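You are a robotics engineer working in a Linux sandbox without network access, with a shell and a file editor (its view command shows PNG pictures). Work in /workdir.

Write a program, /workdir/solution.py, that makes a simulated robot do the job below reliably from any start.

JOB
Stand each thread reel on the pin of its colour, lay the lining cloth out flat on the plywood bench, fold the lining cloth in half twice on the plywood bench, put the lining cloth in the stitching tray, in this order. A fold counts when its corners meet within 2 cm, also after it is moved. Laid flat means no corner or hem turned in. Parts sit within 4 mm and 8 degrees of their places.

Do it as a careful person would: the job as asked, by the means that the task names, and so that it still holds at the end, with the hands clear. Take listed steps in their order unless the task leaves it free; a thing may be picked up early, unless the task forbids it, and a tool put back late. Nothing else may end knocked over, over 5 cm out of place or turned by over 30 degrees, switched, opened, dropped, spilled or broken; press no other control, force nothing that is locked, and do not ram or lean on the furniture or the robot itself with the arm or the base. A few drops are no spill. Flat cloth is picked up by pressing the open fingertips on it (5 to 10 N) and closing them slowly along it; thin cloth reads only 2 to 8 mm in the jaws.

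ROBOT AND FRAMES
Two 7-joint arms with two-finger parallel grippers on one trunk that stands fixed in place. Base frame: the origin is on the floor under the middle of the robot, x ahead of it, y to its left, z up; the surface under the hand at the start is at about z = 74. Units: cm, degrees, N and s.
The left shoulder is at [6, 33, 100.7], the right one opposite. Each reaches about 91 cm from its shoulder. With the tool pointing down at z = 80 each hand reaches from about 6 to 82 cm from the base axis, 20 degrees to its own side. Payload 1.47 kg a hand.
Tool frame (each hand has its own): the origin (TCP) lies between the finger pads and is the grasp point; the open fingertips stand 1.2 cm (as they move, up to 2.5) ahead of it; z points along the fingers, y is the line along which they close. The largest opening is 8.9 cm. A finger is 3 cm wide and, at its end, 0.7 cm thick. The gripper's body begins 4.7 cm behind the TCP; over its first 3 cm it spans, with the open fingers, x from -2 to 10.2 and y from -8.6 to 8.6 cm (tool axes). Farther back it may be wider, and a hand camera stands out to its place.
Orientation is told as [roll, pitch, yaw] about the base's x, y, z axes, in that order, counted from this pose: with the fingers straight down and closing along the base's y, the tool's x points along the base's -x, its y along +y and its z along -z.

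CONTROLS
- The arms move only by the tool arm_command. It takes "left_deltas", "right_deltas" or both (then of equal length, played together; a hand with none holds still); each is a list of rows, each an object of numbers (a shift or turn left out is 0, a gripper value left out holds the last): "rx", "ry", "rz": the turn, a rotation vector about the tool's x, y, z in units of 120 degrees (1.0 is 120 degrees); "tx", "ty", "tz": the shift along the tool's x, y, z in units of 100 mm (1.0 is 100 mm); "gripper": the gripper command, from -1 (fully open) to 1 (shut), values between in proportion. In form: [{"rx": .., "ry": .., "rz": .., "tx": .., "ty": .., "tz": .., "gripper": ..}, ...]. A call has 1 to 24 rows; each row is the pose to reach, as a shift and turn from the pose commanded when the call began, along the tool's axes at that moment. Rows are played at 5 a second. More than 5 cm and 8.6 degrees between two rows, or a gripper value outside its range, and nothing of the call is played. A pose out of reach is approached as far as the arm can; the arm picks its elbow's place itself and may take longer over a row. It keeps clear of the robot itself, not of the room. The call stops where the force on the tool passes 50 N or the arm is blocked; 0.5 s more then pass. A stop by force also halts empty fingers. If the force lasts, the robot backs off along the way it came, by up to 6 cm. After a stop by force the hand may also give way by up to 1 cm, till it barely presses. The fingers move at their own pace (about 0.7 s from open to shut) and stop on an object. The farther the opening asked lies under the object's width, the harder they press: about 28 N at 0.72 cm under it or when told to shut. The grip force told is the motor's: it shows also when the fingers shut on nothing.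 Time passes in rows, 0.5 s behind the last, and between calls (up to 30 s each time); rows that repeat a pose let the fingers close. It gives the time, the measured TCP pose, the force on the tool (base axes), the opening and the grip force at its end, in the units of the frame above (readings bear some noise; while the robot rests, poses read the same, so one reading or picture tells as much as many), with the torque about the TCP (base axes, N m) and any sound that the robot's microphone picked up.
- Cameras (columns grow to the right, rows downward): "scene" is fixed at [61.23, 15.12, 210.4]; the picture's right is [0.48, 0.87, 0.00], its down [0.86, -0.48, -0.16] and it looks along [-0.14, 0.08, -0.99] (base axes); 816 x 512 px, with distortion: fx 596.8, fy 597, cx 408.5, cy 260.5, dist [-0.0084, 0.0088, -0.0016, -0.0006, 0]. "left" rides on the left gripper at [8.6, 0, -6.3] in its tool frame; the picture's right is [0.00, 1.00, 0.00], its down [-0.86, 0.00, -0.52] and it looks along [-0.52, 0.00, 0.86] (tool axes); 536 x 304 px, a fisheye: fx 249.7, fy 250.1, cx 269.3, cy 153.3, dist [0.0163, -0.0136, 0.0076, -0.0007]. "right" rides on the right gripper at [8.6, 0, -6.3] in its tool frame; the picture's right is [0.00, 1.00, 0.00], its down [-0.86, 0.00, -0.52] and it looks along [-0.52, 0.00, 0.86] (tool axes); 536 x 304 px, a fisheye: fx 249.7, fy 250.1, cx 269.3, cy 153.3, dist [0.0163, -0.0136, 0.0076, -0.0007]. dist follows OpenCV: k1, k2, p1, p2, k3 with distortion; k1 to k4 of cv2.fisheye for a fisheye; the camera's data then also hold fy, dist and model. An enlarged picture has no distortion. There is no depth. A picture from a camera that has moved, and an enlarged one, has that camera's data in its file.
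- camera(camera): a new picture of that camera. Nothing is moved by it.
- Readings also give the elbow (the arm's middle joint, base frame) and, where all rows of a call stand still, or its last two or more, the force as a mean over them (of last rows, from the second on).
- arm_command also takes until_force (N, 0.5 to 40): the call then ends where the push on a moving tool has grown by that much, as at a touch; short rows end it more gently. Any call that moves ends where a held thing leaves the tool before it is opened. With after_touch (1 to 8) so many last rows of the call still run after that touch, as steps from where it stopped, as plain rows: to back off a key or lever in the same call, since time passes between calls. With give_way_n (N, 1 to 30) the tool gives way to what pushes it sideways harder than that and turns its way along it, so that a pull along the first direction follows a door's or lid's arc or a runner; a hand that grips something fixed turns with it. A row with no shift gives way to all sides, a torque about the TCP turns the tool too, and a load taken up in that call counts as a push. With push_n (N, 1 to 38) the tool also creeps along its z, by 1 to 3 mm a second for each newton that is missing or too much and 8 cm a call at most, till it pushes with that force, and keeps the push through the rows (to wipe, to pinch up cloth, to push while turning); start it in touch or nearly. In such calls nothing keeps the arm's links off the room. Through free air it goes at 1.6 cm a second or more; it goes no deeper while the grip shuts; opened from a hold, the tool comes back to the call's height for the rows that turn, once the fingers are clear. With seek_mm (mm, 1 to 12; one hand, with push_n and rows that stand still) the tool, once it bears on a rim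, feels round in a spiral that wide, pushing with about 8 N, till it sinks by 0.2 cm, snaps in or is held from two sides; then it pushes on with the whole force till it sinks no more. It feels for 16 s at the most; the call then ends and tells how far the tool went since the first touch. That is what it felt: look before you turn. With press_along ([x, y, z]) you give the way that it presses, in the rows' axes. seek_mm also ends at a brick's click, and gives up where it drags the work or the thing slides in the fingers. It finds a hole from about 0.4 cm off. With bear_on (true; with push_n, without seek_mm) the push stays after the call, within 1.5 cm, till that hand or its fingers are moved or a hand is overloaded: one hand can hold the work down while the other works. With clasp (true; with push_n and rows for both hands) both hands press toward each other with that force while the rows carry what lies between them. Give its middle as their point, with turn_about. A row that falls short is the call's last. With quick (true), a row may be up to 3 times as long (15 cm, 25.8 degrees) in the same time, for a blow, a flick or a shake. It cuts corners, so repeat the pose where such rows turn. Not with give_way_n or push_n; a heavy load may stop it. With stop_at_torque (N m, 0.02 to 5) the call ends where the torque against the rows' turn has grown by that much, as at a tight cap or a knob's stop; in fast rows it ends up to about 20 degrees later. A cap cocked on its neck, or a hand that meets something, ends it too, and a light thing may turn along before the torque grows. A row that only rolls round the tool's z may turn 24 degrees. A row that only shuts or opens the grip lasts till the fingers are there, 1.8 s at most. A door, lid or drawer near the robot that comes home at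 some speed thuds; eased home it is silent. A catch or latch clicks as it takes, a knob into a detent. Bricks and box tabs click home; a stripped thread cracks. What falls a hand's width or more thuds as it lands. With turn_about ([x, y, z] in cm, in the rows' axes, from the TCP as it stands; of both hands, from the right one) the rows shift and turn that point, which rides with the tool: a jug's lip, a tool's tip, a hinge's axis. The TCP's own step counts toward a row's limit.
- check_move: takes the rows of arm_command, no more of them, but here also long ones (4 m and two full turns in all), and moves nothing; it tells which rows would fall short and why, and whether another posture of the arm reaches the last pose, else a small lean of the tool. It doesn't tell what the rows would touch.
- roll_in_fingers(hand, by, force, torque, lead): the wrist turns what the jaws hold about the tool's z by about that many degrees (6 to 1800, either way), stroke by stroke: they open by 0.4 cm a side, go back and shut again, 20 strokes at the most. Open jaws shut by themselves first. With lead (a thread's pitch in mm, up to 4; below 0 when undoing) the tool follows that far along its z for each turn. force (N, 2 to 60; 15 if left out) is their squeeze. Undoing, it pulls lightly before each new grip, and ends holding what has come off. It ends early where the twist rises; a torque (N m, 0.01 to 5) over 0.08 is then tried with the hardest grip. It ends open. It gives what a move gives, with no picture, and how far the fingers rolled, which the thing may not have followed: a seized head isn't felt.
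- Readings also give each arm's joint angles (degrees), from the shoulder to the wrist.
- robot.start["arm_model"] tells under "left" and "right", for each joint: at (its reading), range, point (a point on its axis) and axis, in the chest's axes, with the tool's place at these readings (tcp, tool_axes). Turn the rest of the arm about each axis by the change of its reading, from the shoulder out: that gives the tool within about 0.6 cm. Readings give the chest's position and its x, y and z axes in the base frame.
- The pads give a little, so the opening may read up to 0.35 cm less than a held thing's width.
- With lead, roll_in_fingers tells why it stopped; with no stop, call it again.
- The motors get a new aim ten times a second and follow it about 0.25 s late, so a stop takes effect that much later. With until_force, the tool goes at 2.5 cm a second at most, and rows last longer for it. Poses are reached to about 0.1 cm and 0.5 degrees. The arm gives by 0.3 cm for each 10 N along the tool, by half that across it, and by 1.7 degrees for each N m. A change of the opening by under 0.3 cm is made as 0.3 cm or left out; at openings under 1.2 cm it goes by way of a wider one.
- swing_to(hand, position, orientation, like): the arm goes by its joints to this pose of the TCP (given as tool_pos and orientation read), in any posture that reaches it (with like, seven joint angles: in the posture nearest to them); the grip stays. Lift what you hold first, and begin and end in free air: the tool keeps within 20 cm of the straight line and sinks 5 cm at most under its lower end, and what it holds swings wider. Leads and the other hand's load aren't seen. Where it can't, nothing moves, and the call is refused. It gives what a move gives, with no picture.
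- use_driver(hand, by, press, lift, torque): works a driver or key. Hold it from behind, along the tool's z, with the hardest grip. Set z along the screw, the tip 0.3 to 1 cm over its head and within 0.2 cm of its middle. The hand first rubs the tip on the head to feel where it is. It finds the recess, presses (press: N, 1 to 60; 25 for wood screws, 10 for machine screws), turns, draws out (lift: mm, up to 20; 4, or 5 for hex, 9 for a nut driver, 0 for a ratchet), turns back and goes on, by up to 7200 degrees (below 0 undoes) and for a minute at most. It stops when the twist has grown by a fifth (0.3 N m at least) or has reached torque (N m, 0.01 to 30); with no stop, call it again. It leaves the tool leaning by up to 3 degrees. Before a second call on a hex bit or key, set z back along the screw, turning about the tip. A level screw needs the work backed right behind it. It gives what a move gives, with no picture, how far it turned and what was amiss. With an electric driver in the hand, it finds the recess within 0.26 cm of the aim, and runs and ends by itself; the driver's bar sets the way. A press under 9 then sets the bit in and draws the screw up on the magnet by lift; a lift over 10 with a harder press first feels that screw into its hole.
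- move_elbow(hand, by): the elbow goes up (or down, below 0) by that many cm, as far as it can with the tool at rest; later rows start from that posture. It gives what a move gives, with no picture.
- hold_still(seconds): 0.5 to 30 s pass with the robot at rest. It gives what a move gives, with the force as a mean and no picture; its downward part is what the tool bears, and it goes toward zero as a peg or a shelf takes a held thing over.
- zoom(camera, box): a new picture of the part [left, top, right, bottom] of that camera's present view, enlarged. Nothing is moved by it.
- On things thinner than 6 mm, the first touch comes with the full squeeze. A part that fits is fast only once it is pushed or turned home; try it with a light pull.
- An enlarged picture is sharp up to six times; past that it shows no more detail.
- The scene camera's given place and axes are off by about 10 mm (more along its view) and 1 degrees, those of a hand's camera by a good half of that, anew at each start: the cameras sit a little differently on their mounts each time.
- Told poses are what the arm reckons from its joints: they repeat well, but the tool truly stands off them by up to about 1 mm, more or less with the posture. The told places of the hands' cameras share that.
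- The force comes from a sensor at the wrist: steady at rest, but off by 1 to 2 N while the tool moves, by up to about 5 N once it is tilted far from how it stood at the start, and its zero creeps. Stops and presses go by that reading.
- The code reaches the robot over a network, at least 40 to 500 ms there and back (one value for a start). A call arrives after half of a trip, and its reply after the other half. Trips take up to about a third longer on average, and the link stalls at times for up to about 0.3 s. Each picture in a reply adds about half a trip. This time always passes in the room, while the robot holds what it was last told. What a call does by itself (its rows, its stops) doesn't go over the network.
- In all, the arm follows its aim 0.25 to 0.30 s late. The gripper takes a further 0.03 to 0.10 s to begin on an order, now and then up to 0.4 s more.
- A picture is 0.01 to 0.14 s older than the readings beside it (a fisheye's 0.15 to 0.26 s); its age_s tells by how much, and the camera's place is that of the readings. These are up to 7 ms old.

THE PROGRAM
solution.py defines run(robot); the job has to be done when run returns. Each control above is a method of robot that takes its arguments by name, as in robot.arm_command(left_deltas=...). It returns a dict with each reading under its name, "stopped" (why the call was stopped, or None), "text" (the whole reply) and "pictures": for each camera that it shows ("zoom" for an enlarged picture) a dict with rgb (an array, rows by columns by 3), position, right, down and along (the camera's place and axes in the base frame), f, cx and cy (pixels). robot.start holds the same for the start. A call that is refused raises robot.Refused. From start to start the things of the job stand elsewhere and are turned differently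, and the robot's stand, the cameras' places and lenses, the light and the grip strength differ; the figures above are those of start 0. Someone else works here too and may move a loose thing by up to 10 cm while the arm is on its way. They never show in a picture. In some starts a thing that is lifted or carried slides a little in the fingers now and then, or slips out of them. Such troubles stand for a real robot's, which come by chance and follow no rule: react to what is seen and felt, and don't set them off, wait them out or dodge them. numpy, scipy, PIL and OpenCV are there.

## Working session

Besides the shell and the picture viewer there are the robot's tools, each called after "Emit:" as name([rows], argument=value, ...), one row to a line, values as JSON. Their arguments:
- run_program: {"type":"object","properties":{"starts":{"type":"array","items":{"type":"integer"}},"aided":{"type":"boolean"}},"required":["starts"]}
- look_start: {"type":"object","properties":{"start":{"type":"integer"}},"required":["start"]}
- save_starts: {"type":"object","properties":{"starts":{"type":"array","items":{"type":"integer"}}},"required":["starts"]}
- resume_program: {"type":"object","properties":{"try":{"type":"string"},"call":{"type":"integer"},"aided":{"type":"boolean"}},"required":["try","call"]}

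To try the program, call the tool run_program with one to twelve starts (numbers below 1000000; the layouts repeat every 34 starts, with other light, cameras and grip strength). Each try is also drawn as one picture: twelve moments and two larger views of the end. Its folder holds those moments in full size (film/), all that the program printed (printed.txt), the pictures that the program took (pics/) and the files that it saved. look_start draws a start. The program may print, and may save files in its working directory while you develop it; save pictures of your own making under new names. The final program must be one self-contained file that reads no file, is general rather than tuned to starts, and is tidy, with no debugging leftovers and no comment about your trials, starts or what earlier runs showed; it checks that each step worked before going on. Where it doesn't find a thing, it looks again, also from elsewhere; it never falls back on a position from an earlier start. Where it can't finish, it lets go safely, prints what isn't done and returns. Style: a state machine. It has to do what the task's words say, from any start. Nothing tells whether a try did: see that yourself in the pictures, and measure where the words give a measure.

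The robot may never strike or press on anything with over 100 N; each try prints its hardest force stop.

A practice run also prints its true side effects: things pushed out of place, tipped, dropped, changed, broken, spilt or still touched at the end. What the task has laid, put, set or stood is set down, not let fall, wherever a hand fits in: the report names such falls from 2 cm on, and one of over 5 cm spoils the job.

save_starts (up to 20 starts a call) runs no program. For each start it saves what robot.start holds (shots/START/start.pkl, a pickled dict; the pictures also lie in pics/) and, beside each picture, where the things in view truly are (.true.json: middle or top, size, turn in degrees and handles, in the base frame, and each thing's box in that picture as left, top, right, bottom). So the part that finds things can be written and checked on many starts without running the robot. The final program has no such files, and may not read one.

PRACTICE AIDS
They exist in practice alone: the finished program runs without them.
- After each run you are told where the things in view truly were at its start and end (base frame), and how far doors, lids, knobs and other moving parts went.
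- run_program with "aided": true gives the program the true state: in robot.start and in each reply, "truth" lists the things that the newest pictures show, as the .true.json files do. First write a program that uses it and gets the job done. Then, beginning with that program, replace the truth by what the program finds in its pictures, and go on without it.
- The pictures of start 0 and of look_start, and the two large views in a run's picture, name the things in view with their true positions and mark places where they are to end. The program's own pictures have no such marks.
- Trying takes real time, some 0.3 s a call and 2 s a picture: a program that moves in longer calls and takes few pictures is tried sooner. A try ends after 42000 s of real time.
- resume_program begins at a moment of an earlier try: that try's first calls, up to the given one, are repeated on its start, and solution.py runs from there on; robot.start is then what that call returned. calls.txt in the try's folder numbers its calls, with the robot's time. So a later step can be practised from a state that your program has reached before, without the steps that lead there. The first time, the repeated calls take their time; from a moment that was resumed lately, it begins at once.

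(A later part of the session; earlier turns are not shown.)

Emit:
run_program(starts=[0,2,4,7,10,14,18,21,23,27,29,33], aided=true)

```text
start 0: the program ran to its end; ended at 975 s after 382 calls; force stops 0; side effects: lining is still touched; picture: runs/110_start0/film.png
truly, at the start (base frame, cm): stitching tray middle [53.3, 0.9, 76.7], turned -153.0 degrees; thread reel middle [54.4, 77.3, 76.8], turned -40.0 degrees; thread reel middle [28.7, 57.0, 76.8], turned -42.0 degrees; thread reel middle [39.7, 68.0, 77.7], turned -96.0 degrees; thread reel middle [45.8, 67.3, 77.7], turned -96.0 degrees; thread reel middle [29.0, 50.9, 76.8], turned 16.0 degrees; lining cloth middle [47.6, 37.5, 76.3], its own corners [[54.3, 44.1, 74.9], [58.1, 34.3, 74.6], [41.0, 28.3, 74.1], [37.5, 48.6, 74.1]], 26% lying open; plywood bench top [59.5, 30.7, 74.0], turned -90.0 degrees; stitching tray top [51.8, 4.0, 74.5], turned -153.0 degrees; reel board middle [39.7, 68.0, 74.4], turned -96.0 degrees
truly, at the end (base frame, cm): stitching tray middle [53.3, 0.9, 76.7], turned -153.0 degrees; thread reel middle [54.4, 77.3, 76.8], turned -40.0 degrees; thread reel middle [40.2, 78.6, 76.8], turned -50.0 degrees; thread reel middle [39.9, 68.2, 77.7], turned -96.0 degrees; thread reel middle [46.1, 67.5, 77.7], turned -97.0 degrees; thread reel middle [45.9, 78.5, 76.8], turned -3.0 degrees; lining cloth middle [50.0, 40.2, 110.9], its own corners [[50.4, 59.5, 122.1], [50.9, 27.5, 121.0], [49.5, 26.6, 123.5], [50.4, 40.1, 94.0]], 17% lying open; plywood bench top [59.5, 30.7, 74.0], turned -90.0 degrees; stitching tray top [51.8, 4.0, 74.5], turned -153.0 degrees
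WATCHDOG

start 2: the program ran to its end; ended at 1188 s after 523 calls; force stops 0; side effects: none; picture: runs/110_start2/film.png
truly, at the start (base frame, cm): stitching tray middle [63.2, -34.2, 76.7], turned -149.0 degrees; thread reel middle [64.3, 15.7, 76.8], turned 73.0 degrees; thread reel middle [58.1, 17.5, 76.8], turned -144.0 degrees; thread reel middle [45.5, 34.2, 77.7], turned -97.0 degrees; thread reel middle [51.6, 33.4, 77.7], turned -97.0 degrees; thread reel middle [53.7, 48.8, 76.8], turned -70.0 degrees; lining cloth middle [48.6, 7.0, 76.3], its own corners [[53.9, 9.9, 74.1], [57.2, -1.1, 75.0], [39.8, -0.8, 74.0], [42.4, 18.3, 74.1]], 25% lying open; plywood bench top [64.5, -4.3, 74.0], turned -90.0 degrees; stitching tray top [61.4, -31.2, 74.5], turned -149.0 degrees; reel board middle [45.5, 34.2, 74.4], turned -97.0 degrees
truly, at the end (base frame, cm): stitching tray middle [63.2, -34.2, 76.7], turned -149.0 degrees; thread reel middle [45.9, 44.4, 76.8], turned 106.0 degrees; thread reel middle [58.1, 44.5, 76.8], turned -124.0 degrees; thread reel middle [45.5, 34.2, 77.7], turned -97.0 degrees; thread reel middle [51.6, 33.4, 77.7], turned -97.0 degrees; thread reel middle [53.7, 48.8, 76.8], turned -70.0 degrees; lining cloth middle [47.8, 7.6, 74.1], its own corners [[67.6, 27.8, 74.1], [30.1, 29.6, 74.1], [27.9, -12.2, 74.1], [61.1, -13.2, 75.7]], 96% lying open; plywood bench top [64.5, -4.3, 74.0], turned -90.0 degrees; stitching tray top [61.4, -31.2, 74.5], turned -149.0 degrees; reel board middle [45.5, 34.2, 74.4], turned -97.0 degrees
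WATCHDOG

start 4: the program ran to its end; ended at 1035 s after 457 calls; force stops 0; side effects: none; picture: runs/110_start4/film.png
truly, at the start (base frame, cm): stitching tray middle [66.6, -16.8, 76.7], turned -94.0 degrees; thread reel middle [37.7, 42.6, 77.7], turned 61.0 degrees; thread reel middle [55.8, 32.0, 76.8], turned -131.0 degrees; thread reel middle [46.5, 45.0, 77.7], turned -87.0 degrees; thread reel middle [52.6, 45.4, 77.7], turned -87.0 degrees; thread reel middle [42.5, 25.7, 76.8], turned -59.0 degrees; lining cloth middle [50.4, 11.6, 76.1], its own corners [[56.4, 17.8, 74.1], [61.0, 7.3, 74.1], [47.2, 0.1, 74.1], [38.3, 22.3, 74.1]], 28% lying open; plywood bench top [64.5, 5.7, 74.0], turned -90.0 degrees; stitching tray top [63.1, -16.5, 74.5], turned -94.0 degrees; reel board middle [46.5, 45.0, 74.4], turned -87.0 degrees
truly, at the end (base frame, cm): stitching tray middle [66.6, -16.8, 76.7], turned -94.0 degrees; thread reel middle [37.7, 42.6, 77.7], turned 61.0 degrees; thread reel middle [57.8, 54.9, 76.8], turned -106.0 degrees; thread reel middle [46.5, 45.0, 77.7], turned -87.0 degrees; thread reel middle [52.6, 45.4, 77.7], turned -87.0 degrees; thread reel middle [51.9, 55.0, 76.8], turned -86.0 degrees; lining cloth middle [35.6, 17.9, 74.1], its own corners [[25.5, 36.0, 74.2], [27.7, -0.5, 74.4], [27.2, -0.9, 74.4], [25.2, 36.5, 74.1]], 51% lying open; plywood bench top [64.5, 5.7, 74.0], turned -90.0 degrees; stitching tray top [63.1, -16.5, 74.5], turned -94.0 degrees; reel board middle [46.5, 45.0, 74.4], turned -87.0 degrees
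WATCHDOG

start 7: the program ran to its end; ended at 1239 s after 581 calls; force stops 1, the hardest at 53 N; side effects: none; picture: runs/110_start7/film.png
truly, at the start (base frame, cm): stitching tray middle [50.9, -32.0, 76.7], turned -96.0 degrees; thread reel middle [53.3, 10.6, 76.8], turned -10.0 degrees; thread reel middle [49.4, 16.3, 76.8], turned 171.0 degrees; thread reel middle [39.7, 31.9, 77.7], turned -94.0 degrees; thread reel middle [45.9, 31.5, 77.7], turned -94.0 degrees; thread reel middle [33.1, 11.2, 76.8], turned 82.0 degrees; lining cloth middle [45.4, -3.4, 76.1], its own corners [[51.3, 2.8, 74.1], [56.0, -7.7, 74.1], [42.2, -14.9, 74.1], [33.3, 7.3, 74.1]], 28% lying open; plywood bench top [59.5, -9.3, 74.0], turned -90.0 degrees; stitching tray top [47.4, -31.7, 74.5], turned -96.0 degrees; reel board middle [39.7, 31.9, 74.4], turned -94.0 degrees
truly, at the end (base frame, cm): stitching tray middle [50.9, -32.0, 76.7], turned -96.0 degrees; thread reel middle [63.8, 41.9, 76.8], turned 31.0 degrees; thread reel middle [58.2, 41.9, 76.8], turned -8.0 degrees; thread reel middle [39.7, 31.9, 77.7], turned -94.0 degrees; thread reel middle [45.9, 31.5, 77.7], turned -94.0 degrees; thread reel middle [52.1, 42.0, 76.8], turned 92.0 degrees; lining cloth middle [26.8, 9.7, 74.0], its own corners [[17.4, 0.9, 74.4], [18.7, 0.2, 72.3], [18.0, 0.0, 73.0], [17.4, 0.1, 73.4]], 25% lying open; plywood bench top [59.5, -9.3, 74.0], turned -90.0 degrees; stitching tray top [47.4, -31.7, 74.5], turned -96.0 degrees; reel board middle [39.7, 31.9, 74.4], turned -94.0 degrees
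WATCHDOG

start 10: the program ran to its end; ended at 1243 s after 505 calls; force stops 0; side effects: lining is still touched; picture: runs/110_start10/film.png
truly, at the start (base frame, cm): stitching tray middle [53.4, -29.0, 76.7], turned -71.0 degrees; thread reel middle [32.6, 40.7, 77.7], turned -40.0 degrees; thread reel middle [65.8, 20.1, 76.8], turned 164.0 degrees; thread reel middle [40.7, 43.2, 77.7], turned -100.0 degrees; thread reel middle [46.8, 42.1, 77.7], turned -100.0 degrees; thread reel middle [50.6, 25.6, 76.8], turned -79.0 degrees; lining cloth middle [45.4, 6.7, 76.1], its own corners [[51.3, 12.8, 74.1], [56.0, 2.3, 74.1], [42.2, -4.9, 74.1], [33.3, 17.3, 74.1]], 28% lying open; plywood bench top [59.5, 0.7, 74.0], turned -90.0 degrees; stitching tray top [50.1, -30.1, 74.5], turned -71.0 degrees; reel board middle [40.7, 43.2, 74.4], turned -100.0 degrees
truly, at the end (base frame, cm): stitching tray middle [53.4, -29.0, 76.7], turned -71.0 degrees; thread reel middle [32.6, 40.7, 77.7], turned -40.0 degrees; thread reel middle [58.3, 53.0, 76.8], turned -162.0 degrees; thread reel middle [40.7, 43.2, 77.7], turned -100.0 degrees; thread reel middle [46.8, 42.1, 77.7], turned -100.0 degrees; thread reel middle [52.2, 53.2, 76.8], turned -45.0 degrees; lining cloth middle [26.6, -7.3, 74.6], its own corners [[20.2, 1.6, 74.1], [19.1, -2.1, 74.0], [21.2, 3.0, 74.6], [19.9, 1.9, 74.1]], 22% lying open; plywood bench top [59.5, 0.7, 74.0], turned -90.0 degrees; stitching tray top [50.1, -30.1, 74.5], turned -71.0 degrees; reel board middle [40.7, 43.2, 74.4], turned -100.0 degrees
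WATCHDOG

start 14: the program ran to its end; ended at 1197 s after 520 calls; force stops 0; side effects: lining is still touched; picture: runs/110_start14/film.png
truly, at the start (base frame, cm): stitching tray middle [71.5, -23.4, 76.7], turned -133.0 degrees; thread reel middle [54.2, 33.7, 76.8], turned -138.0 degrees; thread reel middle [71.9, 31.2, 76.8], turned 104.0 degrees; thread reel middle [43.2, 44.2, 77.7], turned -94.0 degrees; thread reel middle [49.4, 43.8, 77.7], turned -94.0 degrees; thread reel middle [38.8, 54.9, 76.8], turned -135.0 degrees; lining cloth middle [54.2, 18.5, 76.3], its own corners [[57.8, 22.8, 74.1], [64.3, 15.1, 74.5], [49.4, 7.2, 74.1], [44.0, 27.8, 74.1]], 27% lying open; plywood bench top [64.5, 5.7, 74.0], turned -90.0 degrees; stitching tray top [68.9, -21.0, 74.5], turned -133.0 degrees; reel board middle [43.2, 44.2, 74.4], turned -94.0 degrees
truly, at the end (base frame, cm): stitching tray middle [71.5, -23.4, 76.7], turned -133.0 degrees; thread reel middle [58.0, 54.5, 76.8], turned -117.0 degrees; thread reel middle [52.0, 54.5, 76.8], turned 134.0 degrees; thread reel middle [43.2, 44.2, 77.7], turned -94.0 degrees; thread reel middle [49.4, 43.8, 77.7], turned -94.0 degrees; thread reel middle [38.8, 54.9, 76.8], turned -135.0 degrees; lining cloth middle [50.0, 19.5, 74.1], its own corners [[28.3, 1.9, 74.1], [30.9, 36.3, 74.1], [72.1, 37.2, 74.1], [69.7, 1.1, 74.9]], 99% lying open; plywood bench top [64.5, 5.7, 74.0], turned -90.0 degrees; stitching tray top [68.9, -21.0, 74.5], turned -133.0 degrees; reel board middle [43.2, 44.2, 74.4], turned -94.0 degrees
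WATCHDOG

start 18: the program ran to its end; ended at 702 s after 306 calls; force stops 0; side effects: none; picture: runs/110_start18/film.png
truly, at the start (base frame, cm): stitching tray middle [63.0, -32.4, 76.7], turned 63.0 degrees; thread reel middle [65.7, 44.2, 76.8], turned 161.0 degrees; thread reel middle [74.5, 21.3, 76.8], turned -153.0 degrees; thread reel middle [46.4, 32.8, 77.7], turned -87.0 degrees; thread reel middle [52.6, 33.1, 77.7], turned -87.0 degrees; thread reel middle [32.4, 41.5, 76.8], turned 93.0 degrees; lining cloth middle [48.5, 6.9, 76.3], its own corners [[52.6, 10.3, 74.2], [58.0, 1.7, 74.9], [42.6, -6.4, 74.1], [35.9, 17.3, 74.0]], 27% lying open; plywood bench top [64.5, -4.2, 74.0], turned -90.0 degrees; stitching tray top [66.2, -34.0, 74.5], turned 63.0 degrees; reel board middle [46.4, 32.8, 74.4], turned -87.0 degrees
truly, at the end (base frame, cm): stitching tray middle [63.0, -32.4, 76.7], turned 63.0 degrees; thread reel middle [65.7, 44.2, 76.8], turned 161.0 degrees; thread reel middle [52.0, 43.0, 76.8], turned -132.0 degrees; thread reel middle [46.4, 32.8, 77.7], turned -87.0 degrees; thread reel middle [52.6, 33.1, 77.7], turned -87.0 degrees; thread reel middle [32.4, 41.5, 76.8], turned 93.0 degrees; lining cloth middle [66.1, -35.4, 74.8], its own corners [[69.9, -48.2, 74.8], [69.2, -48.5, 74.8], [68.6, -48.6, 75.2], [69.9, -48.5, 74.7]], 27% lying open; plywood bench top [64.5, -4.2, 74.0], turned -90.0 degrees; stitching tray top [66.2, -34.0, 74.5], turned 63.0 degrees; reel board middle [46.5, 32.8, 74.4], turned -87.0 degrees
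WATCHDOG

start 21: the program ran to its end; ended at 1122 s after 435 calls; force stops 0; side effects: lining is still touched; picture: runs/110_start21/film.png
truly, at the start (base frame, cm): stitching tray middle [58.9, -24.4, 76.7], turned -49.0 degrees; thread reel middle [40.5, 44.1, 77.7], turned 14.0 degrees; thread reel middle [59.1, 33.7, 76.8], turned 157.0 degrees; thread reel middle [46.6, 45.4, 77.7], turned -87.0 degrees; thread reel middle [52.8, 45.6, 77.7], turned -87.0 degrees; thread reel middle [47.9, 28.3, 76.8], turned -34.0 degrees; lining cloth middle [45.4, 13.6, 76.3], its own corners [[49.5, 18.9, 74.1], [56.8, 10.5, 74.1], [40.1, 7.1, 74.1], [34.6, 24.8, 74.1]], 27% lying open; plywood bench top [64.5, 5.7, 74.0], turned -90.0 degrees; stitching tray top [56.2, -26.7, 74.5], turned -49.0 degrees; reel board middle [46.6, 45.4, 74.4], turned -87.0 degrees
truly, at the end (base frame, cm): stitching tray middle [58.9, -24.4, 76.7], turned -49.0 degrees; thread reel middle [40.5, 44.1, 77.7], turned 14.0 degrees; thread reel middle [58.0, 54.9, 76.8], turned -179.0 degrees; thread reel middle [46.6, 45.4, 77.7], turned -87.0 degrees; thread reel middle [52.8, 45.6, 77.7], turned -87.0 degrees; thread reel middle [51.9, 54.9, 76.8], turned 0.0 degrees; lining cloth middle [54.7, 19.5, 107.3], its own corners [[56.9, 2.3, 121.7], [56.1, 36.6, 124.7], [54.0, 31.0, 82.7], [55.1, 15.3, 92.2]], 10% lying open; plywood bench top [64.5, 5.7, 74.0], turned -90.0 degrees; stitching tray top [56.2, -26.7, 74.5], turned -49.0 degrees
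WATCHDOG

start 23: the program ran to its end; ended at 1212 s after 545 calls; force stops 0; side effects: lining is still touched; picture: runs/110_start23/film.png
truly, at the start (base frame, cm): stitching tray middle [47.6, -37.9, 76.7], turned 155.0 degrees; thread reel middle [36.5, 14.1, 76.8], turned 87.0 degrees; thread reel middle [39.1, 41.6, 76.8], turned -109.0 degrees; thread reel middle [37.5, 28.8, 77.7], turned -84.0 degrees; thread reel middle [43.7, 29.4, 77.7], turned -84.0 degrees; thread reel middle [29.3, 10.7, 76.8], turned -163.0 degrees; lining cloth middle [50.7, -0.7, 76.5], its own corners [[53.3, 4.3, 74.1], [61.0, -3.1, 77.4], [48.3, -11.1, 74.1], [40.4, 6.6, 74.1]], 23% lying open; plywood bench top [59.5, -9.3, 74.0], turned -90.0 degrees; stitching tray top [49.1, -34.8, 74.5], turned 155.0 degrees; reel board middle [37.5, 28.8, 74.4], turned -84.0 degrees
truly, at the end (base frame, cm): stitching tray middle [47.6, -37.9, 76.7], turned 155.0 degrees; thread reel middle [64.1, 39.0, 76.8], turned 117.0 degrees; thread reel middle [39.1, 41.6, 76.8], turned -109.0 degrees; thread reel middle [37.5, 28.8, 77.7], turned -84.0 degrees; thread reel middle [43.7, 29.4, 77.7], turned -84.0 degrees; thread reel middle [57.8, 38.9, 76.8], turned -167.0 degrees; lining cloth middle [28.9, 4.9, 74.8], its own corners [[19.3, 23.1, 74.1], [18.8, -13.4, 73.9], [19.0, -14.1, 73.9], [19.0, 22.9, 74.3]], 48% lying open; plywood bench top [59.5, -9.3, 74.0], turned -90.0 degrees; stitching tray top [49.1, -34.8, 74.5], turned 155.0 degrees; reel board middle [37.5, 28.8, 74.4], turned -84.0 degrees
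WATCHDOG

start 27: the program ran to its end; ended at 1022 s after 397 calls; force stops 0; side effects: lining is still touched; picture: runs/110_start27/film.png
truly, at the start (base frame, cm): stitching tray middle [54.3, -25.5, 76.7], turned 89.0 degrees; thread reel middle [73.7, 18.9, 76.8], turned 48.0 degrees; thread reel middle [53.7, 38.5, 77.7], turned -91.0 degrees; thread reel middle [42.4, 36.6, 77.7], turned -89.0 degrees; thread reel middle [48.6, 36.7, 77.7], turned -89.0 degrees; thread reel middle [41.0, 18.2, 76.8], turned 39.0 degrees; lining cloth middle [51.2, 4.2, 76.5], its own corners [[57.8, 8.7, 74.1], [61.4, 0.6, 74.1], [49.0, -6.3, 74.1], [39.9, 9.8, 74.1]], 25% lying open; plywood bench top [64.5, -4.3, 74.0], turned -90.0 degrees; stitching tray top [57.8, -25.6, 74.5], turned 89.0 degrees; reel board middle [42.4, 36.6, 74.4], turned -89.0 degrees
truly, at the end (base frame, cm): stitching tray middle [54.3, -25.5, 76.7], turned 89.0 degrees; thread reel middle [63.7, 46.4, 76.8], turned 73.0 degrees; thread reel middle [53.7, 38.5, 77.7], turned -91.0 degrees; thread reel middle [42.4, 36.6, 77.7], turned -90.0 degrees; thread reel middle [48.6, 36.7, 77.7], turned -90.0 degrees; thread reel middle [57.8, 46.3, 76.8], turned 82.0 degrees; lining cloth middle [54.3, 9.8, 112.8], its own corners [[51.1, -1.2, 102.1], [50.7, -3.5, 119.0], [57.2, 25.9, 110.2], [54.0, 27.2, 122.5]], 20% lying open; plywood bench top [64.5, -4.3, 74.0], turned -90.0 degrees; stitching tray top [57.8, -25.6, 74.5], turned 89.0 degrees
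WATCHDOG

start 29: the program ran to its end; ended at 1180 s after 534 calls; force stops 0; side effects: lining is still touched; picture: runs/110_start29/film.png
truly, at the start (base frame, cm): stitching tray middle [54.1, -30.9, 76.7], turned -40.0 degrees; thread reel middle [24.7, 54.2, 76.8], turned -15.0 degrees; thread reel middle [35.0, 22.7, 76.8], turned -2.0 degrees; thread reel middle [40.7, 38.8, 77.7], turned -104.0 degrees; thread reel middle [46.7, 37.2, 77.7], turned -104.0 degrees; thread reel middle [48.6, 53.7, 76.8], turned 105.0 degrees; lining cloth middle [43.0, 4.6, 76.0], its own corners [[47.5, 11.3, 74.1], [55.6, 0.9, 74.8], [41.5, -7.4, 74.1], [28.6, 15.7, 74.1]], 33% lying open; plywood bench top [59.5, 0.7, 74.0], turned -90.0 degrees; stitching tray top [51.8, -33.6, 74.5], turned -40.0 degrees; reel board middle [40.7, 38.8, 74.4], turned -104.0 degrees
truly, at the end (base frame, cm): stitching tray middle [54.1, -30.9, 76.7], turned -40.0 degrees; thread reel middle [24.7, 54.2, 76.8], turned -15.0 degrees; thread reel middle [52.1, 49.1, 76.8], turned 9.0 degrees; thread reel middle [40.7, 38.8, 77.7], turned -104.0 degrees; thread reel middle [46.7, 37.2, 77.7], turned -104.0 degrees; thread reel middle [48.6, 53.7, 76.8], turned 105.0 degrees; lining cloth middle [28.1, 1.3, 74.2], its own corners [[18.1, -8.0, 74.2], [18.6, -8.4, 74.3], [19.0, -7.5, 76.3], [18.6, -7.5, 73.9]], 26% lying open; plywood bench top [59.5, 0.7, 74.0], turned -90.0 degrees; stitching tray top [51.8, -33.6, 74.5], turned -40.0 degrees
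WATCHDOG

start 33: the program ran to its end; ended at 867 s after 373 calls; force stops 0; side effects: none; picture: runs/110_start33/film.png
truly, at the start (base frame, cm): stitching tray middle [59.1, -24.3, 76.7], turned -105.0 degrees; thread reel middle [55.9, 34.4, 76.8], turned 70.0 degrees; thread reel middle [50.3, 24.8, 76.8], turned 132.0 degrees; thread reel middle [43.2, 47.3, 77.7], turned -92.0 degrees; thread reel middle [49.4, 47.1, 77.7], turned -92.0 degrees; thread reel middle [37.8, 49.0, 77.7], turned -62.0 degrees; lining cloth middle [48.5, 7.5, 76.4], its own corners [[52.5, 12.1, 74.1], [59.2, 2.1, 74.1], [46.4, 1.8, 74.1], [38.9, 18.9, 74.1]], 23% lying open; plywood bench top [64.5, 5.7, 74.0], turned -90.0 degrees; stitching tray top [55.7, -23.4, 74.5], turned -105.0 degrees; reel board middle [43.2, 47.3, 74.4], turned -92.0 degrees
truly, at the end (base frame, cm): stitching tray middle [59.1, -24.3, 76.7], turned -105.0 degrees; thread reel middle [57.9, 57.6, 76.8], turned 79.0 degrees; thread reel middle [51.9, 57.6, 76.8], turned 171.0 degrees; thread reel middle [43.2, 47.3, 77.7], turned -92.0 degrees; thread reel middle [49.4, 47.1, 77.7], turned -92.0 degrees; thread reel middle [37.8, 49.0, 77.7], turned -62.0 degrees; lining cloth middle [54.2, -21.9, 74.8], its own corners [[65.0, -14.1, 75.3], [65.3, -13.9, 75.3], [65.2, -14.5, 74.7], [65.0, -14.4, 74.7]], 26% lying open; plywood bench top [64.5, 5.7, 74.0], turned -90.0 degrees; stitching tray top [55.7, -23.4, 74.5], turned -105.0 degrees; reel board middle [43.2, 47.3, 74.4], turned -92.0 degrees
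WATCHDOG
```

```bash
cd /workdir; python dev/seq.py 110; grep -h "NOTE jaw" runs/110_start*/log.txt | cut -c1-150; wc -l /tmp/mall.txt
```

```text
0 [#42 398] L [#62 1241] L [#83 1200] L [#103 1462 m4.7] L [#129 1473] B [#140 1455] L [#161 1510 m2.1] L [#181 1463 m4.0] L [#201 1499 m3.6] L [#222 1352] L [#242 1287] B [#253 1494] L [#274 1596 m1.0] pat [#312 1605 m0.9] F1 w0.19 w0.19 [#330 813 m0.7 S1.1] F2 w0.23 [#342 785 m1.5 S1.2] pe [#354 804 m0.7 S1.3] L [#373 775 m3.5 S8.0] Li
2 [#44 380] L [#63 1177] L [#82 1520 m2.7] B [#93 1563 m3.2] L [#111 1508 m3.3] B [#122 1574 m3.5] L [#140 1507 m3.2] B [#151 1573 m3.4] L [#169 1512 m3.1] B [#180 1575 m3.0] L [#198 1515 m3.1] B [#209 1578 m3.3] L [#227 1516 m3.1] B [#238 1575 m3.3] L [#256 1518 m3.0] B [#267 1571 m3.1] L [#285 1516 m3.1] B [#296 1572 m3.1] L [#314 1518 m3.1] B [#324 1570 m3.1] L [#342 1514 m3.1] B [#353 1574 m3.3] L [#371 1513 m3.2] B [#382 1573 m3.4] L [#400 1516 m3.1] B [#411 1576 m3.4] L [#429 1517 m3.1] B [#440 1576 m3.4] L [#458 1514 m3.1] B [#469 1573 m3.1] L [#487 1516 m3.1] B [#498 1576 m3.4] L [#515 1516 m3.0] B
4 [#44 428] L [#64 1574 m2.6] L [#83 1435] L [#104 1293] B [#118 1425] L [#139 1580 m1.4] B [#153 1600 m0.8] pat [#187 1605 m0.7] F1 w0.19 w0.19 [#203 816 m0.4 S1.0] F2 w0.38 [#216 392 m1.0 S8.9] sk [#225 421 m1.0 S1.8] pe [#227 421 m1.0 S1.8] P Li !stopped in row 11 (right hand):  rec La [#246 430] L [#266 496] L [#284 494] L [#303 592] L [#322 1448 m4.9] L [#347 1558 m2.8] L [#367 1532 m4.4] B [#381 1608 m1.1] pat [#415 1612 m0.8] F1 w0.19 w0.26 [#433 818 m0.5 S0.5] F2 w0.19 [#445 786 m1.8 S0.6] pe [#457 796 m1.5 S0.6] F2
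7 [#107 424] L [#125 1321] L [#146 1218] B [#157 1541 m2.1] L [#175 1550 m1.9] B [#187 1595 m0.4] pat [#222 1596 m0.5] F1 w0.24 w0.24 [#238 801 m0.5 S0.7] F2 w0.45 [#253 411 m0.6 S0.9] pe [#255 411 m0.6 S0.9] P L [#274 606] L [#292 1575 m1.1] pat [#323 1588 m0.8] F1 w0.0 w0.21 [#336 1475 m3.1] L [#354 1444 m4.7] B [#365 1573 m1.5] pat [#392 1578 m1.3] L [#413 1523 m2.0] B [#425 1603 m0.6] pat [#461 1603 m0.6] F1 w0.21 w0.21 [#478 812 m0.8 S1.2] F2 w0.38 [#491 413 m0.8 S1.8] pe [#503 414 m0.9 S1.4] P [#513 406 m0.7 S1.6] P T w0.0 !stopped in row 4 (right hand): t rec [#526 405 m0.7 S1.8] P T w0.0 [#537 405 m0.7 S1.8] P T w2.03 [#549 405 m0.7 S3.6] P T w0.0 [#560 406 m0.6 S2.1] P T w0.17 [#572 380 m1.9 S2.4] P [#581 367 m3.1 S2.6] P
10 [#42 428] L [#60 1595 m1.0] pat [#98 1599 m0.6] F1 w0.25 w0.19 [#115 819 m1.4 S1.8] F2 w0.19 [#127 791 m2.0 S2.0] pe [#139 800 m1.7 S2.0] L [#157 953 m4.0 S10.4] L [#175 1629 m0.6] pat [#213 1630 m0.6] F1 w0.25 w0.25 [#230 827 m1.5 S1.4] L [#248 903] L [#266 1563 m1.3] pat [#305 1581 m1.2] L [#326 1508 m2.6] B [#338 1634 m0.7] pat [#371 1633 m0.7] F1 w0.19 w0.19 [#387 822 m1.3 S0.8] F2 w0.4 [#400 410 m0.5 S2.0] pe [#412 411 m0.5 S1.9] P [#424 414 m0.6 S1.5] P [#436 412 m0.5 S1.4] P [#448 392 m1.7 S1.8] P [#459 345 m2.6 S3.0] P [#469 335 m2.5 S4.2] P [#479 342 m2.6 S5.0] P T w0.09 [#492 357 m2.4 S6.4] P [#501 337 m3.2 S5.1] P T
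14 [#44 422] L [#64 1224] L [#82 649] Li !stopped in row 1 (right hand): t rec [#102 624] L [#117 948] L [#137 1236] L [#156 1117] B [#167 1343] L [#186 1373 m4.9] B [#200 1480] L [#220 1452] B [#234 1506] L [#256 1341] B [#267 1483] L [#294 1479 m4.2] B [#304 1564 m2.8] L [#323 1485 m3.8] B [#337 1605 m1.2] pat [#369 1607 m1.2] L [#389 1519 m2.1] B [#400 1525 m2.9] L [#419 1524 m2.3] B [#430 1550 m3.1] L [#449 1461 m4.5] B [#460 1543 m3.9] L [#479 1484 m3.1] B [#490 1559 m3.3] L [#512 1506 m3.2] B
18 [#41 424] L [#60 1564 m1.8] pat [#96 1571 m1.5] L [#117 1486 m2.3] B [#129 1592 m1.4] pat [#156 1592 m1.5] L [#176 1484 m3.4] B [#189 1621 m0.6] pat [#226 1620 m0.6] F1 w0.2 w0.2 [#242 824 m0.8 S0.9] F2 w0.53 [#256 412 m0.9 S0.7] pe [#268 413 m0.8 S0.8] P [#277 416 m0.8 S1.1] P T w0.43 [#295 412 m0.8 S1.3] pt DONE
21 [#44 415] L [#64 1512 m3.5] L [#85 1510 m3.1] B [#94 1549 m3.6] L [#113 1522 m3.3] B [#122 1560 m4.1] L [#141 1524 m2.3] B [#150 1575 m3.1] L [#169 1533 m2.1] B [#178 1565 m3.0] L [#197 1518 m2.6] B [#206 1573 m3.1] L [#225 1504 m3.5] B [#235 1563 m3.9] L [#254 1541 m3.0] B [#268 1611 m0.6] pat [#299 1612 m0.7] F1 w0.2 w0.2 [#315 812 m0.8 S0.8] F2 w0.24 [#327 786 m1.3 S3.2] pe [#339 799 m0.7 S3.8] F2 w0.44 [#352 414 m0.8 S4.1] pe [#364 415 m0.7 S4.4] P [#374 280 m4.5 S5.1] L [#388 319] L [#407 607] L [#425 656] Li
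23 [#80 353] L [#98 1505 m1.9] pat [#133 1530 m1.7] L [#152 1529 m2.2] B [#164 1574 m1.5] pat [#193 1579 m1.5] L [#212 1482 m3.5] B [#223 1478 m3.3] L [#243 1577 m1.2] pat [#278 1593 m0.8] F1 w0.2 w0.2 [#295 812 m1.2 S0.9] L [#313 803 m4.8 S8.7] L [#331 963] L [#350 1585 m1.3] pat [#379 1596 m1.3] L [#399 1527 m3.8] B [#410 1614 m0.6] pat [#446 1617 m0.5] F1 w0.23 w0.2 [#462 801 m1.6 S0.6] L [#480 756] L [#498 1604 m1.0] pat [#535 1611 m0.9] F1 w0.23 w0.2
27 [#44 390] L [#63 648] L [#83 1567 m1.5] pat [#121 1579 m1.2] L [#141 348] L [#161 527] L [#179 462] L [#196 746] L [#216 1480 m3.7] L [#234 1516 m2.2] B [#248 1597 m0.5] pat [#284 1596 m0.4] F1 w0.19 w0.19 [#300 815 m1.1 S1.7] F2 w0.32 [#313 419 m3.9 S16.8] sk [#320 415 m1.6 S18.6] sk [#327 437 m3.8 S21.7] sk [#334 477 m3.2 S22.9] pe [#348 477 m3.2 S23.0] L [#368 431 m3.4 S13.9] L [#388 551] Li
29 [#32 508] L [#50 1411 m4.7] L [#70 1603 m0.4] pat [#107 1607 m0.5] F1 w0.21 w0.21 [#124 815 m0.9 S0.8] F2 w0.52 [#138 410 m0.5 S1.3] pe [#150 412 m0.6 S1.2] P [#159 403 m0.5 S0.7] P T w0.0 !stopped in row 5 (right hand): t rec [#172 403 m0.5 S0.6] P T w0.0 [#183 403 m0.5 S0.6] P T w0.0 !stopped in row 4 (right hand): t rec [#196 403 m0.5 S0.6] P T w0.0 [#207 403 m0.5 S0.6] P T w0.0 [#218 403 m0.5 S0.6] P T w0.0 [#229 403 m0.5 S0.6] P T w0.0 [#240 403 m0.5 S0.6] P T w0.0 [#251 403 m0.5 S0.6] P T w0.0 !stopped in row 5 (right hand): t rec [#264 403 m0.5 S0.6] P T w0.0 [#275 403 m0.5 S0.6] P L [#293 546] L [#314 846] L [#336 1281] L [#355 1519 m2.9] B [#367 1591 m0.7] pat [#393 1594 m0.6] F1 w0.21 w0.6 [#410 801 m1.2 S1.0] L [#429 969 m4.9 S11.3] L [#447 1537 m2.0] B [#460 1615 m1.1] pat [#486 1616 m1.0] F1 w0.21 w0.21 [#503 811 m0.8 S0.9] F2 w0.6 [#517 409 m0.7 S3.4] pe [#529 410 m0.6 S2.5] P
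33 [#77 343] L [#96 998] L [#115 1336] B [#129 1576 m1.7] pat [#161 1576 m1.8] L [#181 1519 m1.8] B [#195 1590 m1.5] pat [#226 1590 m1.3] L [#246 1521 m2.0] B [#259 1624 m0.6] pat [#292 1622 m0.6] F1 w0.21 w0.21 [#308 816 m0.6 S0.5] F2 w0.38 [#321 415 m0.8 S1.4] pe [#333 417 m0.9 S1.2] P [#343 402 m0.7 S1.4] P T w0.32 [#362 403 m0.7 S1.5] pt DONE
  NOTE jaw over 0.9 S 6.8 up [-0.7 -2.6  0.  -0.2] x [ 4.6 -0.6  5.1  4.8] y [ 0.  -2.   0.6 -0.4]
  NOTE jaw over 1.6 S 1.9 up [0.3 1.3 2.  0.1] x [-2.3 -2.2 -1.9 -2.5] y [-0.1  0.   0.1 -0.2]
  NOTE jaw over 1.4 S 0.6 up [-1.5 -1.8 -1.8 -1.6] x [-2.3 -2.1 -2.3 -2.5] y [-2.8 -3.2 -3.  -3. ]
  NOTE jaw over 1.4 S 0.6 up [-1.3 -1.7 -1.6 -1.4] x [-2.3 -2.1 -2.3 -2.5] y [-2.9 -3.3 -3.2 -3.1]
  NOTE jaw over 1.4 S 0.6 up [-1.3 -1.7 -1.6 -1.5] x [-2.3 -2.  -2.3 -2.5] y [-2.9 -3.3 -3.2 -3.1]
  NOTE jaw over 1.4 S 0.6 up [-1.4 -1.7 -1.7 -1.5] x [-2.3 -2.1 -2.3 -2.5] y [-2.9 -3.3 -3.2 -3.1]
  NOTE jaw over 1.4 S 0.6 up [-1.3 -1.7 -1.6 -1.4] x [-2.3 -2.1 -2.3 -2.5] y [-2.8 -3.3 -3.1 -3. ]
  NOTE jaw over 1.4 S 0.6 up [-1.4 -1.8 -1.7 -1.5] x [-2.4 -2.1 -2.3 -2.5] y [-2.8 -3.2 -3.1 -3. ]
  NOTE jaw over 1.4 S 0.6 up [-1.4 -1.8 -1.7 -1.5] x [-2.3 -2.  -2.2 -2.4] y [-2.8 -3.2 -3.1 -3. ]
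  NOTE jaw over 1.4 S 0.6 up [-1.3 -1.7 -1.6 -1.5] x [-2.4 -2.1 -2.4 -2.6] y [-2.8 -3.2 -3.1 -3. ]
  NOTE jaw over 1.4 S 0.6 up [-1.6 -1.9 -1.9 -1.7] x [-2.4 -2.2 -2.4 -2.6] y [-2.9 -3.3 -3.1 -3.1]
  NOTE jaw over 1.4 S 0.6 up [-1.3 -1.7 -1.6 -1.4] x [-2.3 -2.1 -2.3 -2.5] y [-2.9 -3.3 -3.1 -3.1]
  NOTE jaw over 1.3 S 0.8 up [2.4 2.4 2.1 1.6] x [-2.3 -2.5 -1.8 -2.2] y [ 0.1  0.1 -0.  -0.1]
  NOTE jaw over 1.3 S 3.4 up [-0.1 -1.6 -1.1 -0.1] x [-1.1 -2.2 -2.  -1.4] y [-0.  -2.9 -2.4 -0.3]
  NOTE jaw over 1.3 S 1.8 up [-0.5 -1.7 -1.3 -0.7] x [-1.5 -2.3 -2.1 -2.1] y [-2.  -3.1 -2.7 -2.3]
  NOTE jaw over 1.3 S 1.8 up [ 0.4 -0.9 -0.5  0.2] x [-1.3 -2.1 -2.  -2. ] y [ 0.3 -0.8 -0.4 -0. ]
  NOTE jaw over 1.4 S 4.0 up [-0.1 -2.  -1.4  0. ] x [-1.5 -2.3 -2.3 -2. ] y [ 0.1 -3.4 -3.3 -0. ]
  NOTE jaw over 1.5 S 4.2 up [ 0.4 -2.  -1.4 -0.8] x [-1.2 -2.2 -2.2 -2. ] y [-0.  -3.4 -3.3 -3. ]
1 /tmp/mall.txt
```

```bash
cd /workdir; grep -h "^PLACE" runs/110_start{0,7,10,23,29,2,18,33}/log.txt | cut -c1-24 | uniq | tr '\n' ' '; echo; awk '/LOOK #159/,/LOOK #183/' runs/110_start29/log.txt | cut -c1-215 | head -48
```

```text
PLACE [ 18.35 -27.5 ] Fr PLACE [ 19.45 -67.5 ] Fr PLACE [ 19.35 -57.5 ] Fr PLACE [ 19.45 -67.  ] Fr PLACE [ 19.45 -57.5 ] Fr PLACE [ 24.45 -62.5 ] Fr PLACE [ 24.55 -62.5 ] Fr PLACE [ 24.45 -52.5 ] Fr 
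  LOOK #159 area 403 sides [18.92 21.36 18.09 21.63] uneven 0.3 folds 2 stuck 0 (0.26, [[18.2, -7.5, 74.4], [18.0, -7.3, 73.8], [18.1, -7.5, 74.0], [18.1, -7.7, 74.2]])
STATE push_to_edge
STATE put_in_tray
  #160 [359.6s real 756 cpu 15] swing  R [17.81 -5.2  91.02] h94 l[30.  2.] w2.96 F[-0.2 -0.4  0.3] T[ 0.01  0.07 -0.02] dq 140 off 2.6
  #161 [360.7s real 756 cpu 15] arm_c  R [17.86 -5.14 82.75] h94 l[30.  2.] w2.44 F[-0.8 -0.6  0.4] T[-0.07  0.08 -0.01]
      C 18.2,-7.5,74.4 18.0,-7.3,73.8 18.1,-7.5,74.0 18.1,-7.7,74.2 0.26 75.3
  #162 [363.5s real 758 cpu 15] arm_c {'until_force': 15.0} R [16.75 -5.27 77.57] h94 l[30.  2.] w2.44 F[-0.3 -0.5  0.5] T[ 0.01  0.06 -0.02]
      C 18.2,-7.5,74.4 18.0,-7.3,73.8 18.1,-7.5,74.0 18.1,-7.7,74.2 0.26 75.3
  #163 [364.3s real 759 cpu 15] arm_c  R [16.84 -5.34 77.36] h94 l[30.  2.] w2.44 F[-0.3 -0.2  0.3] T[-0.01  0.02 -0.02]
        right hand out of reach, approached as far as the arm can: row 1 (row 1: the arm would meet the robot's body; short by 0.6 cm and 0.0 degrees)
      C 18.2,-7.5,74.4 18.0,-7.3,73.8 18.1,-7.5,74.0 18.1,-7.7,74.2 0.26 75.3
  #164 [365.2s real 759 cpu 15] arm_c  R [16.84 -5.34 77.37] h94 l[30.  2.] w2.44 F[-0.5 -0.2  0.3] T[-0.02  0.02 -0.02]
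      C 18.2,-7.5,74.4 18.0,-7.3,73.8 18.1,-7.5,74.0 18.1,-7.7,74.2 0.26 75.3
  #165 [368.8s real 763 cpu 15] arm_c  R [18.45 -5.19 79.17] h95 l[30.  2.] w0.0 F[-0.2 -0.4  0.3] T[ 0.01  0.06 -0.01]
      C 18.2,-7.5,74.4 18.0,-7.3,73.9 18.1,-7.5,74.0 18.1,-7.7,74.2 0.26 75.3
  PINCH right spot [20.13 -5.01] in 4 ridge True open 2.46817240078565 F 5.0 h94 lean [-0.  0.] -> w 0.0
  NOTE jaw over 1.4 S 0.6 up [-1.5 -1.8 -1.8 -1.6] x [-2.3 -2.1 -2.3 -2.5] y [-2.8 -3.2 -3.  -3. ]
  #166 [370.3s real 766 cpu 15] arm_c  R [17.91 -5.24 77.16] h94 l[30.  2.] w4.08 F[-0.1 -0.5  0.1] T[ 0.01  0.08 -0.01]
        right hand out of reach, approached as far as the arm can: row 4 (row 4: the arm would meet the robot's body; short by 0.4 cm and 0.0 degrees) stopped in row 5 (right hand): the arm was blocked (arm near the
      C 18.2,-7.5,74.4 18.0,-7.3,73.9 18.1,-7.5,74.0 18.1,-7.7,74.2 0.26 75.3
SETBACK stopped in row 5 (right hand): the arm was blocked (arm near the robot's body); the commanded pose is now the measured one
STATE recover_cloth
  #167 [371.9s real 767 cpu 15] arm_c  L [31.99 47.98 94.96] h15 l[-0. -0.] w5.43 F[ 0.1  0.6 -0.5] T[-0.08 -0.05  0.01] R [18.   -5.23 77.2 ] h94 l[30.  2.] w5.43 F[2.1 0.2 0.5] T[-0.1   0.08  0.03]
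      C 18.2,-7.5,74.4 18.0,-7.3,73.9 18.1,-7.5,74.0 18.1,-7.7,74.2 0.26 75.3
  #168 [372.8s real 768 cpu 15] arm_c  L [31.99 47.98 94.96] h15 l[-0. -0.] w5.43 F[ 0.2  0.4 -0.8] T[-0.04 -0.07  0.01]
      C 18.2,-7.5,74.4 18.0,-7.3,73.9 18.1,-7.5,74.0 18.1,-7.7,74.2 0.26 75.3
  #169 [374.7s real 770 cpu 15] arm_c  R [17.93 -5.24 90.98] h95 l[30.  2.] w5.49 F[-0.3 -0.2 -0.2] T[-0.04  0.03 -0.02]
      C 18.2,-7.5,74.4 18.0,-7.3,73.9 18.1,-7.5,74.0 18.1,-7.7,74.2 0.26 75.3
STATE look_at_cloth
  #170 [378.2s real 773 cpu 15] swing  R [ 20.95 -58.97 101.03] h-45 l[-0.  0.] w5.49 F[-0.3  0.   0. ] T[ 0.02  0.05 -0.02] dq 137 off 2.0
  #171 camera scene
  #172 zoom scene
  MISFIT 21.64 15.74 0.46 bare -2.8
  LOOK #172 area 403 sides [18.92 21.36 18.09 21.63] uneven 0.3 folds 2 stuck 0 (0.26, [[18.2, -7.5, 74.4], [18.0, -7.3, 73.9], [18.1, -7.5, 74.0], [18.1, -7.7, 74.2]])
STATE push_to_edge
STATE put_in_tray
  #173 [382.6s real 778 cpu 16] swing  R [17.85 -5.18 90.98] h94 l[30.  2.] w5.49 F[-0.1 -0.1  0.2] T[-0.    0.02 -0.01] dq 141 off 2.5
  #174 [383.7s real 778 cpu 16] arm_c  R [17.76 -5.17 82.81] h94 l[30.  2.] w2.47 F[-0.1 -0.2  0.4] T[ 0.02  0.02 -0.01]
      C 18.2,-7.5,74.4 18.0,-7.3,73.9 18.1,-7.5,74.0 18.1,-7.7,74.2 0.26 75.3
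  #175 [386.5s real 781 cpu 16] arm_c {'until_force': 15.0} R [16.85 -5.26 77.51] h95 l[30.  2.] w2.47 F[ 0.1 -0.4  0.4] T[ 0.06  0.06 -0.02]
      C 18.2,-7.5,74.4 18.0,-7.3,73.9 18.1,-7.5,74.0 18.1,-7.7,74.2 0.26 75.3
  #176 [387.4s real 781 cpu 16] arm_c  R [16.9  -5.3  77.29] h95 l[30.  2.] w2.47 F[ 0.  -0.4  0.7] T[ 0.06  0.05 -0.  ]
        right hand out of reach, approached as far as the arm can: row 1 (row 1: the arm would meet the robot's body; short by 0.4 cm and 0.0 degrees)
      C 18.2,-7.5,74.4 18.0,-7.3,73.9 18.1,-7.5,74.0 18.1,-7.7,74.2 0.26 75.3
  #177 [388.2s real 782 cpu 16] arm_c  R [17.05 -5.23 77.21] h95 l[30.  2.] w2.47 F[-0.3 -0.4  0.5] T[-0.    0.05 -0.02]
      C 18.2,-7.5,74.4 18.0,-7.3,73.9 18.1,-7.5,74.0 18.1,-7.7,74.2 0.26 75.3
  #178 [391.9s real 786 cpu 16] arm_c  R [18.65 -5.13 79.08] h95 l[30.  3.] w0.0 F[-0.1 -0.7 -0.1] T[-0.02  0.11 -0.02]
      C 18.2,-7.5,74.4 18.0,-7.3,73.9 18.1,-7.5,74.0 18.1,-7.7,74.2 0.26 75.3
```

```bash
cd /workdir/dev; python lk.py 110 2#82 2#93 2#111 2#122 2#140 2#151 21#85 21#94 21#122 21#150 21#235 21#254 14#304 14#337 14#400 14#430 14#460 14#490 0#103 0#140 0#161 0#181 0#201 0#253 size=260 cols=6 2>&1 | tail -2
```

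```text
(no output)
```

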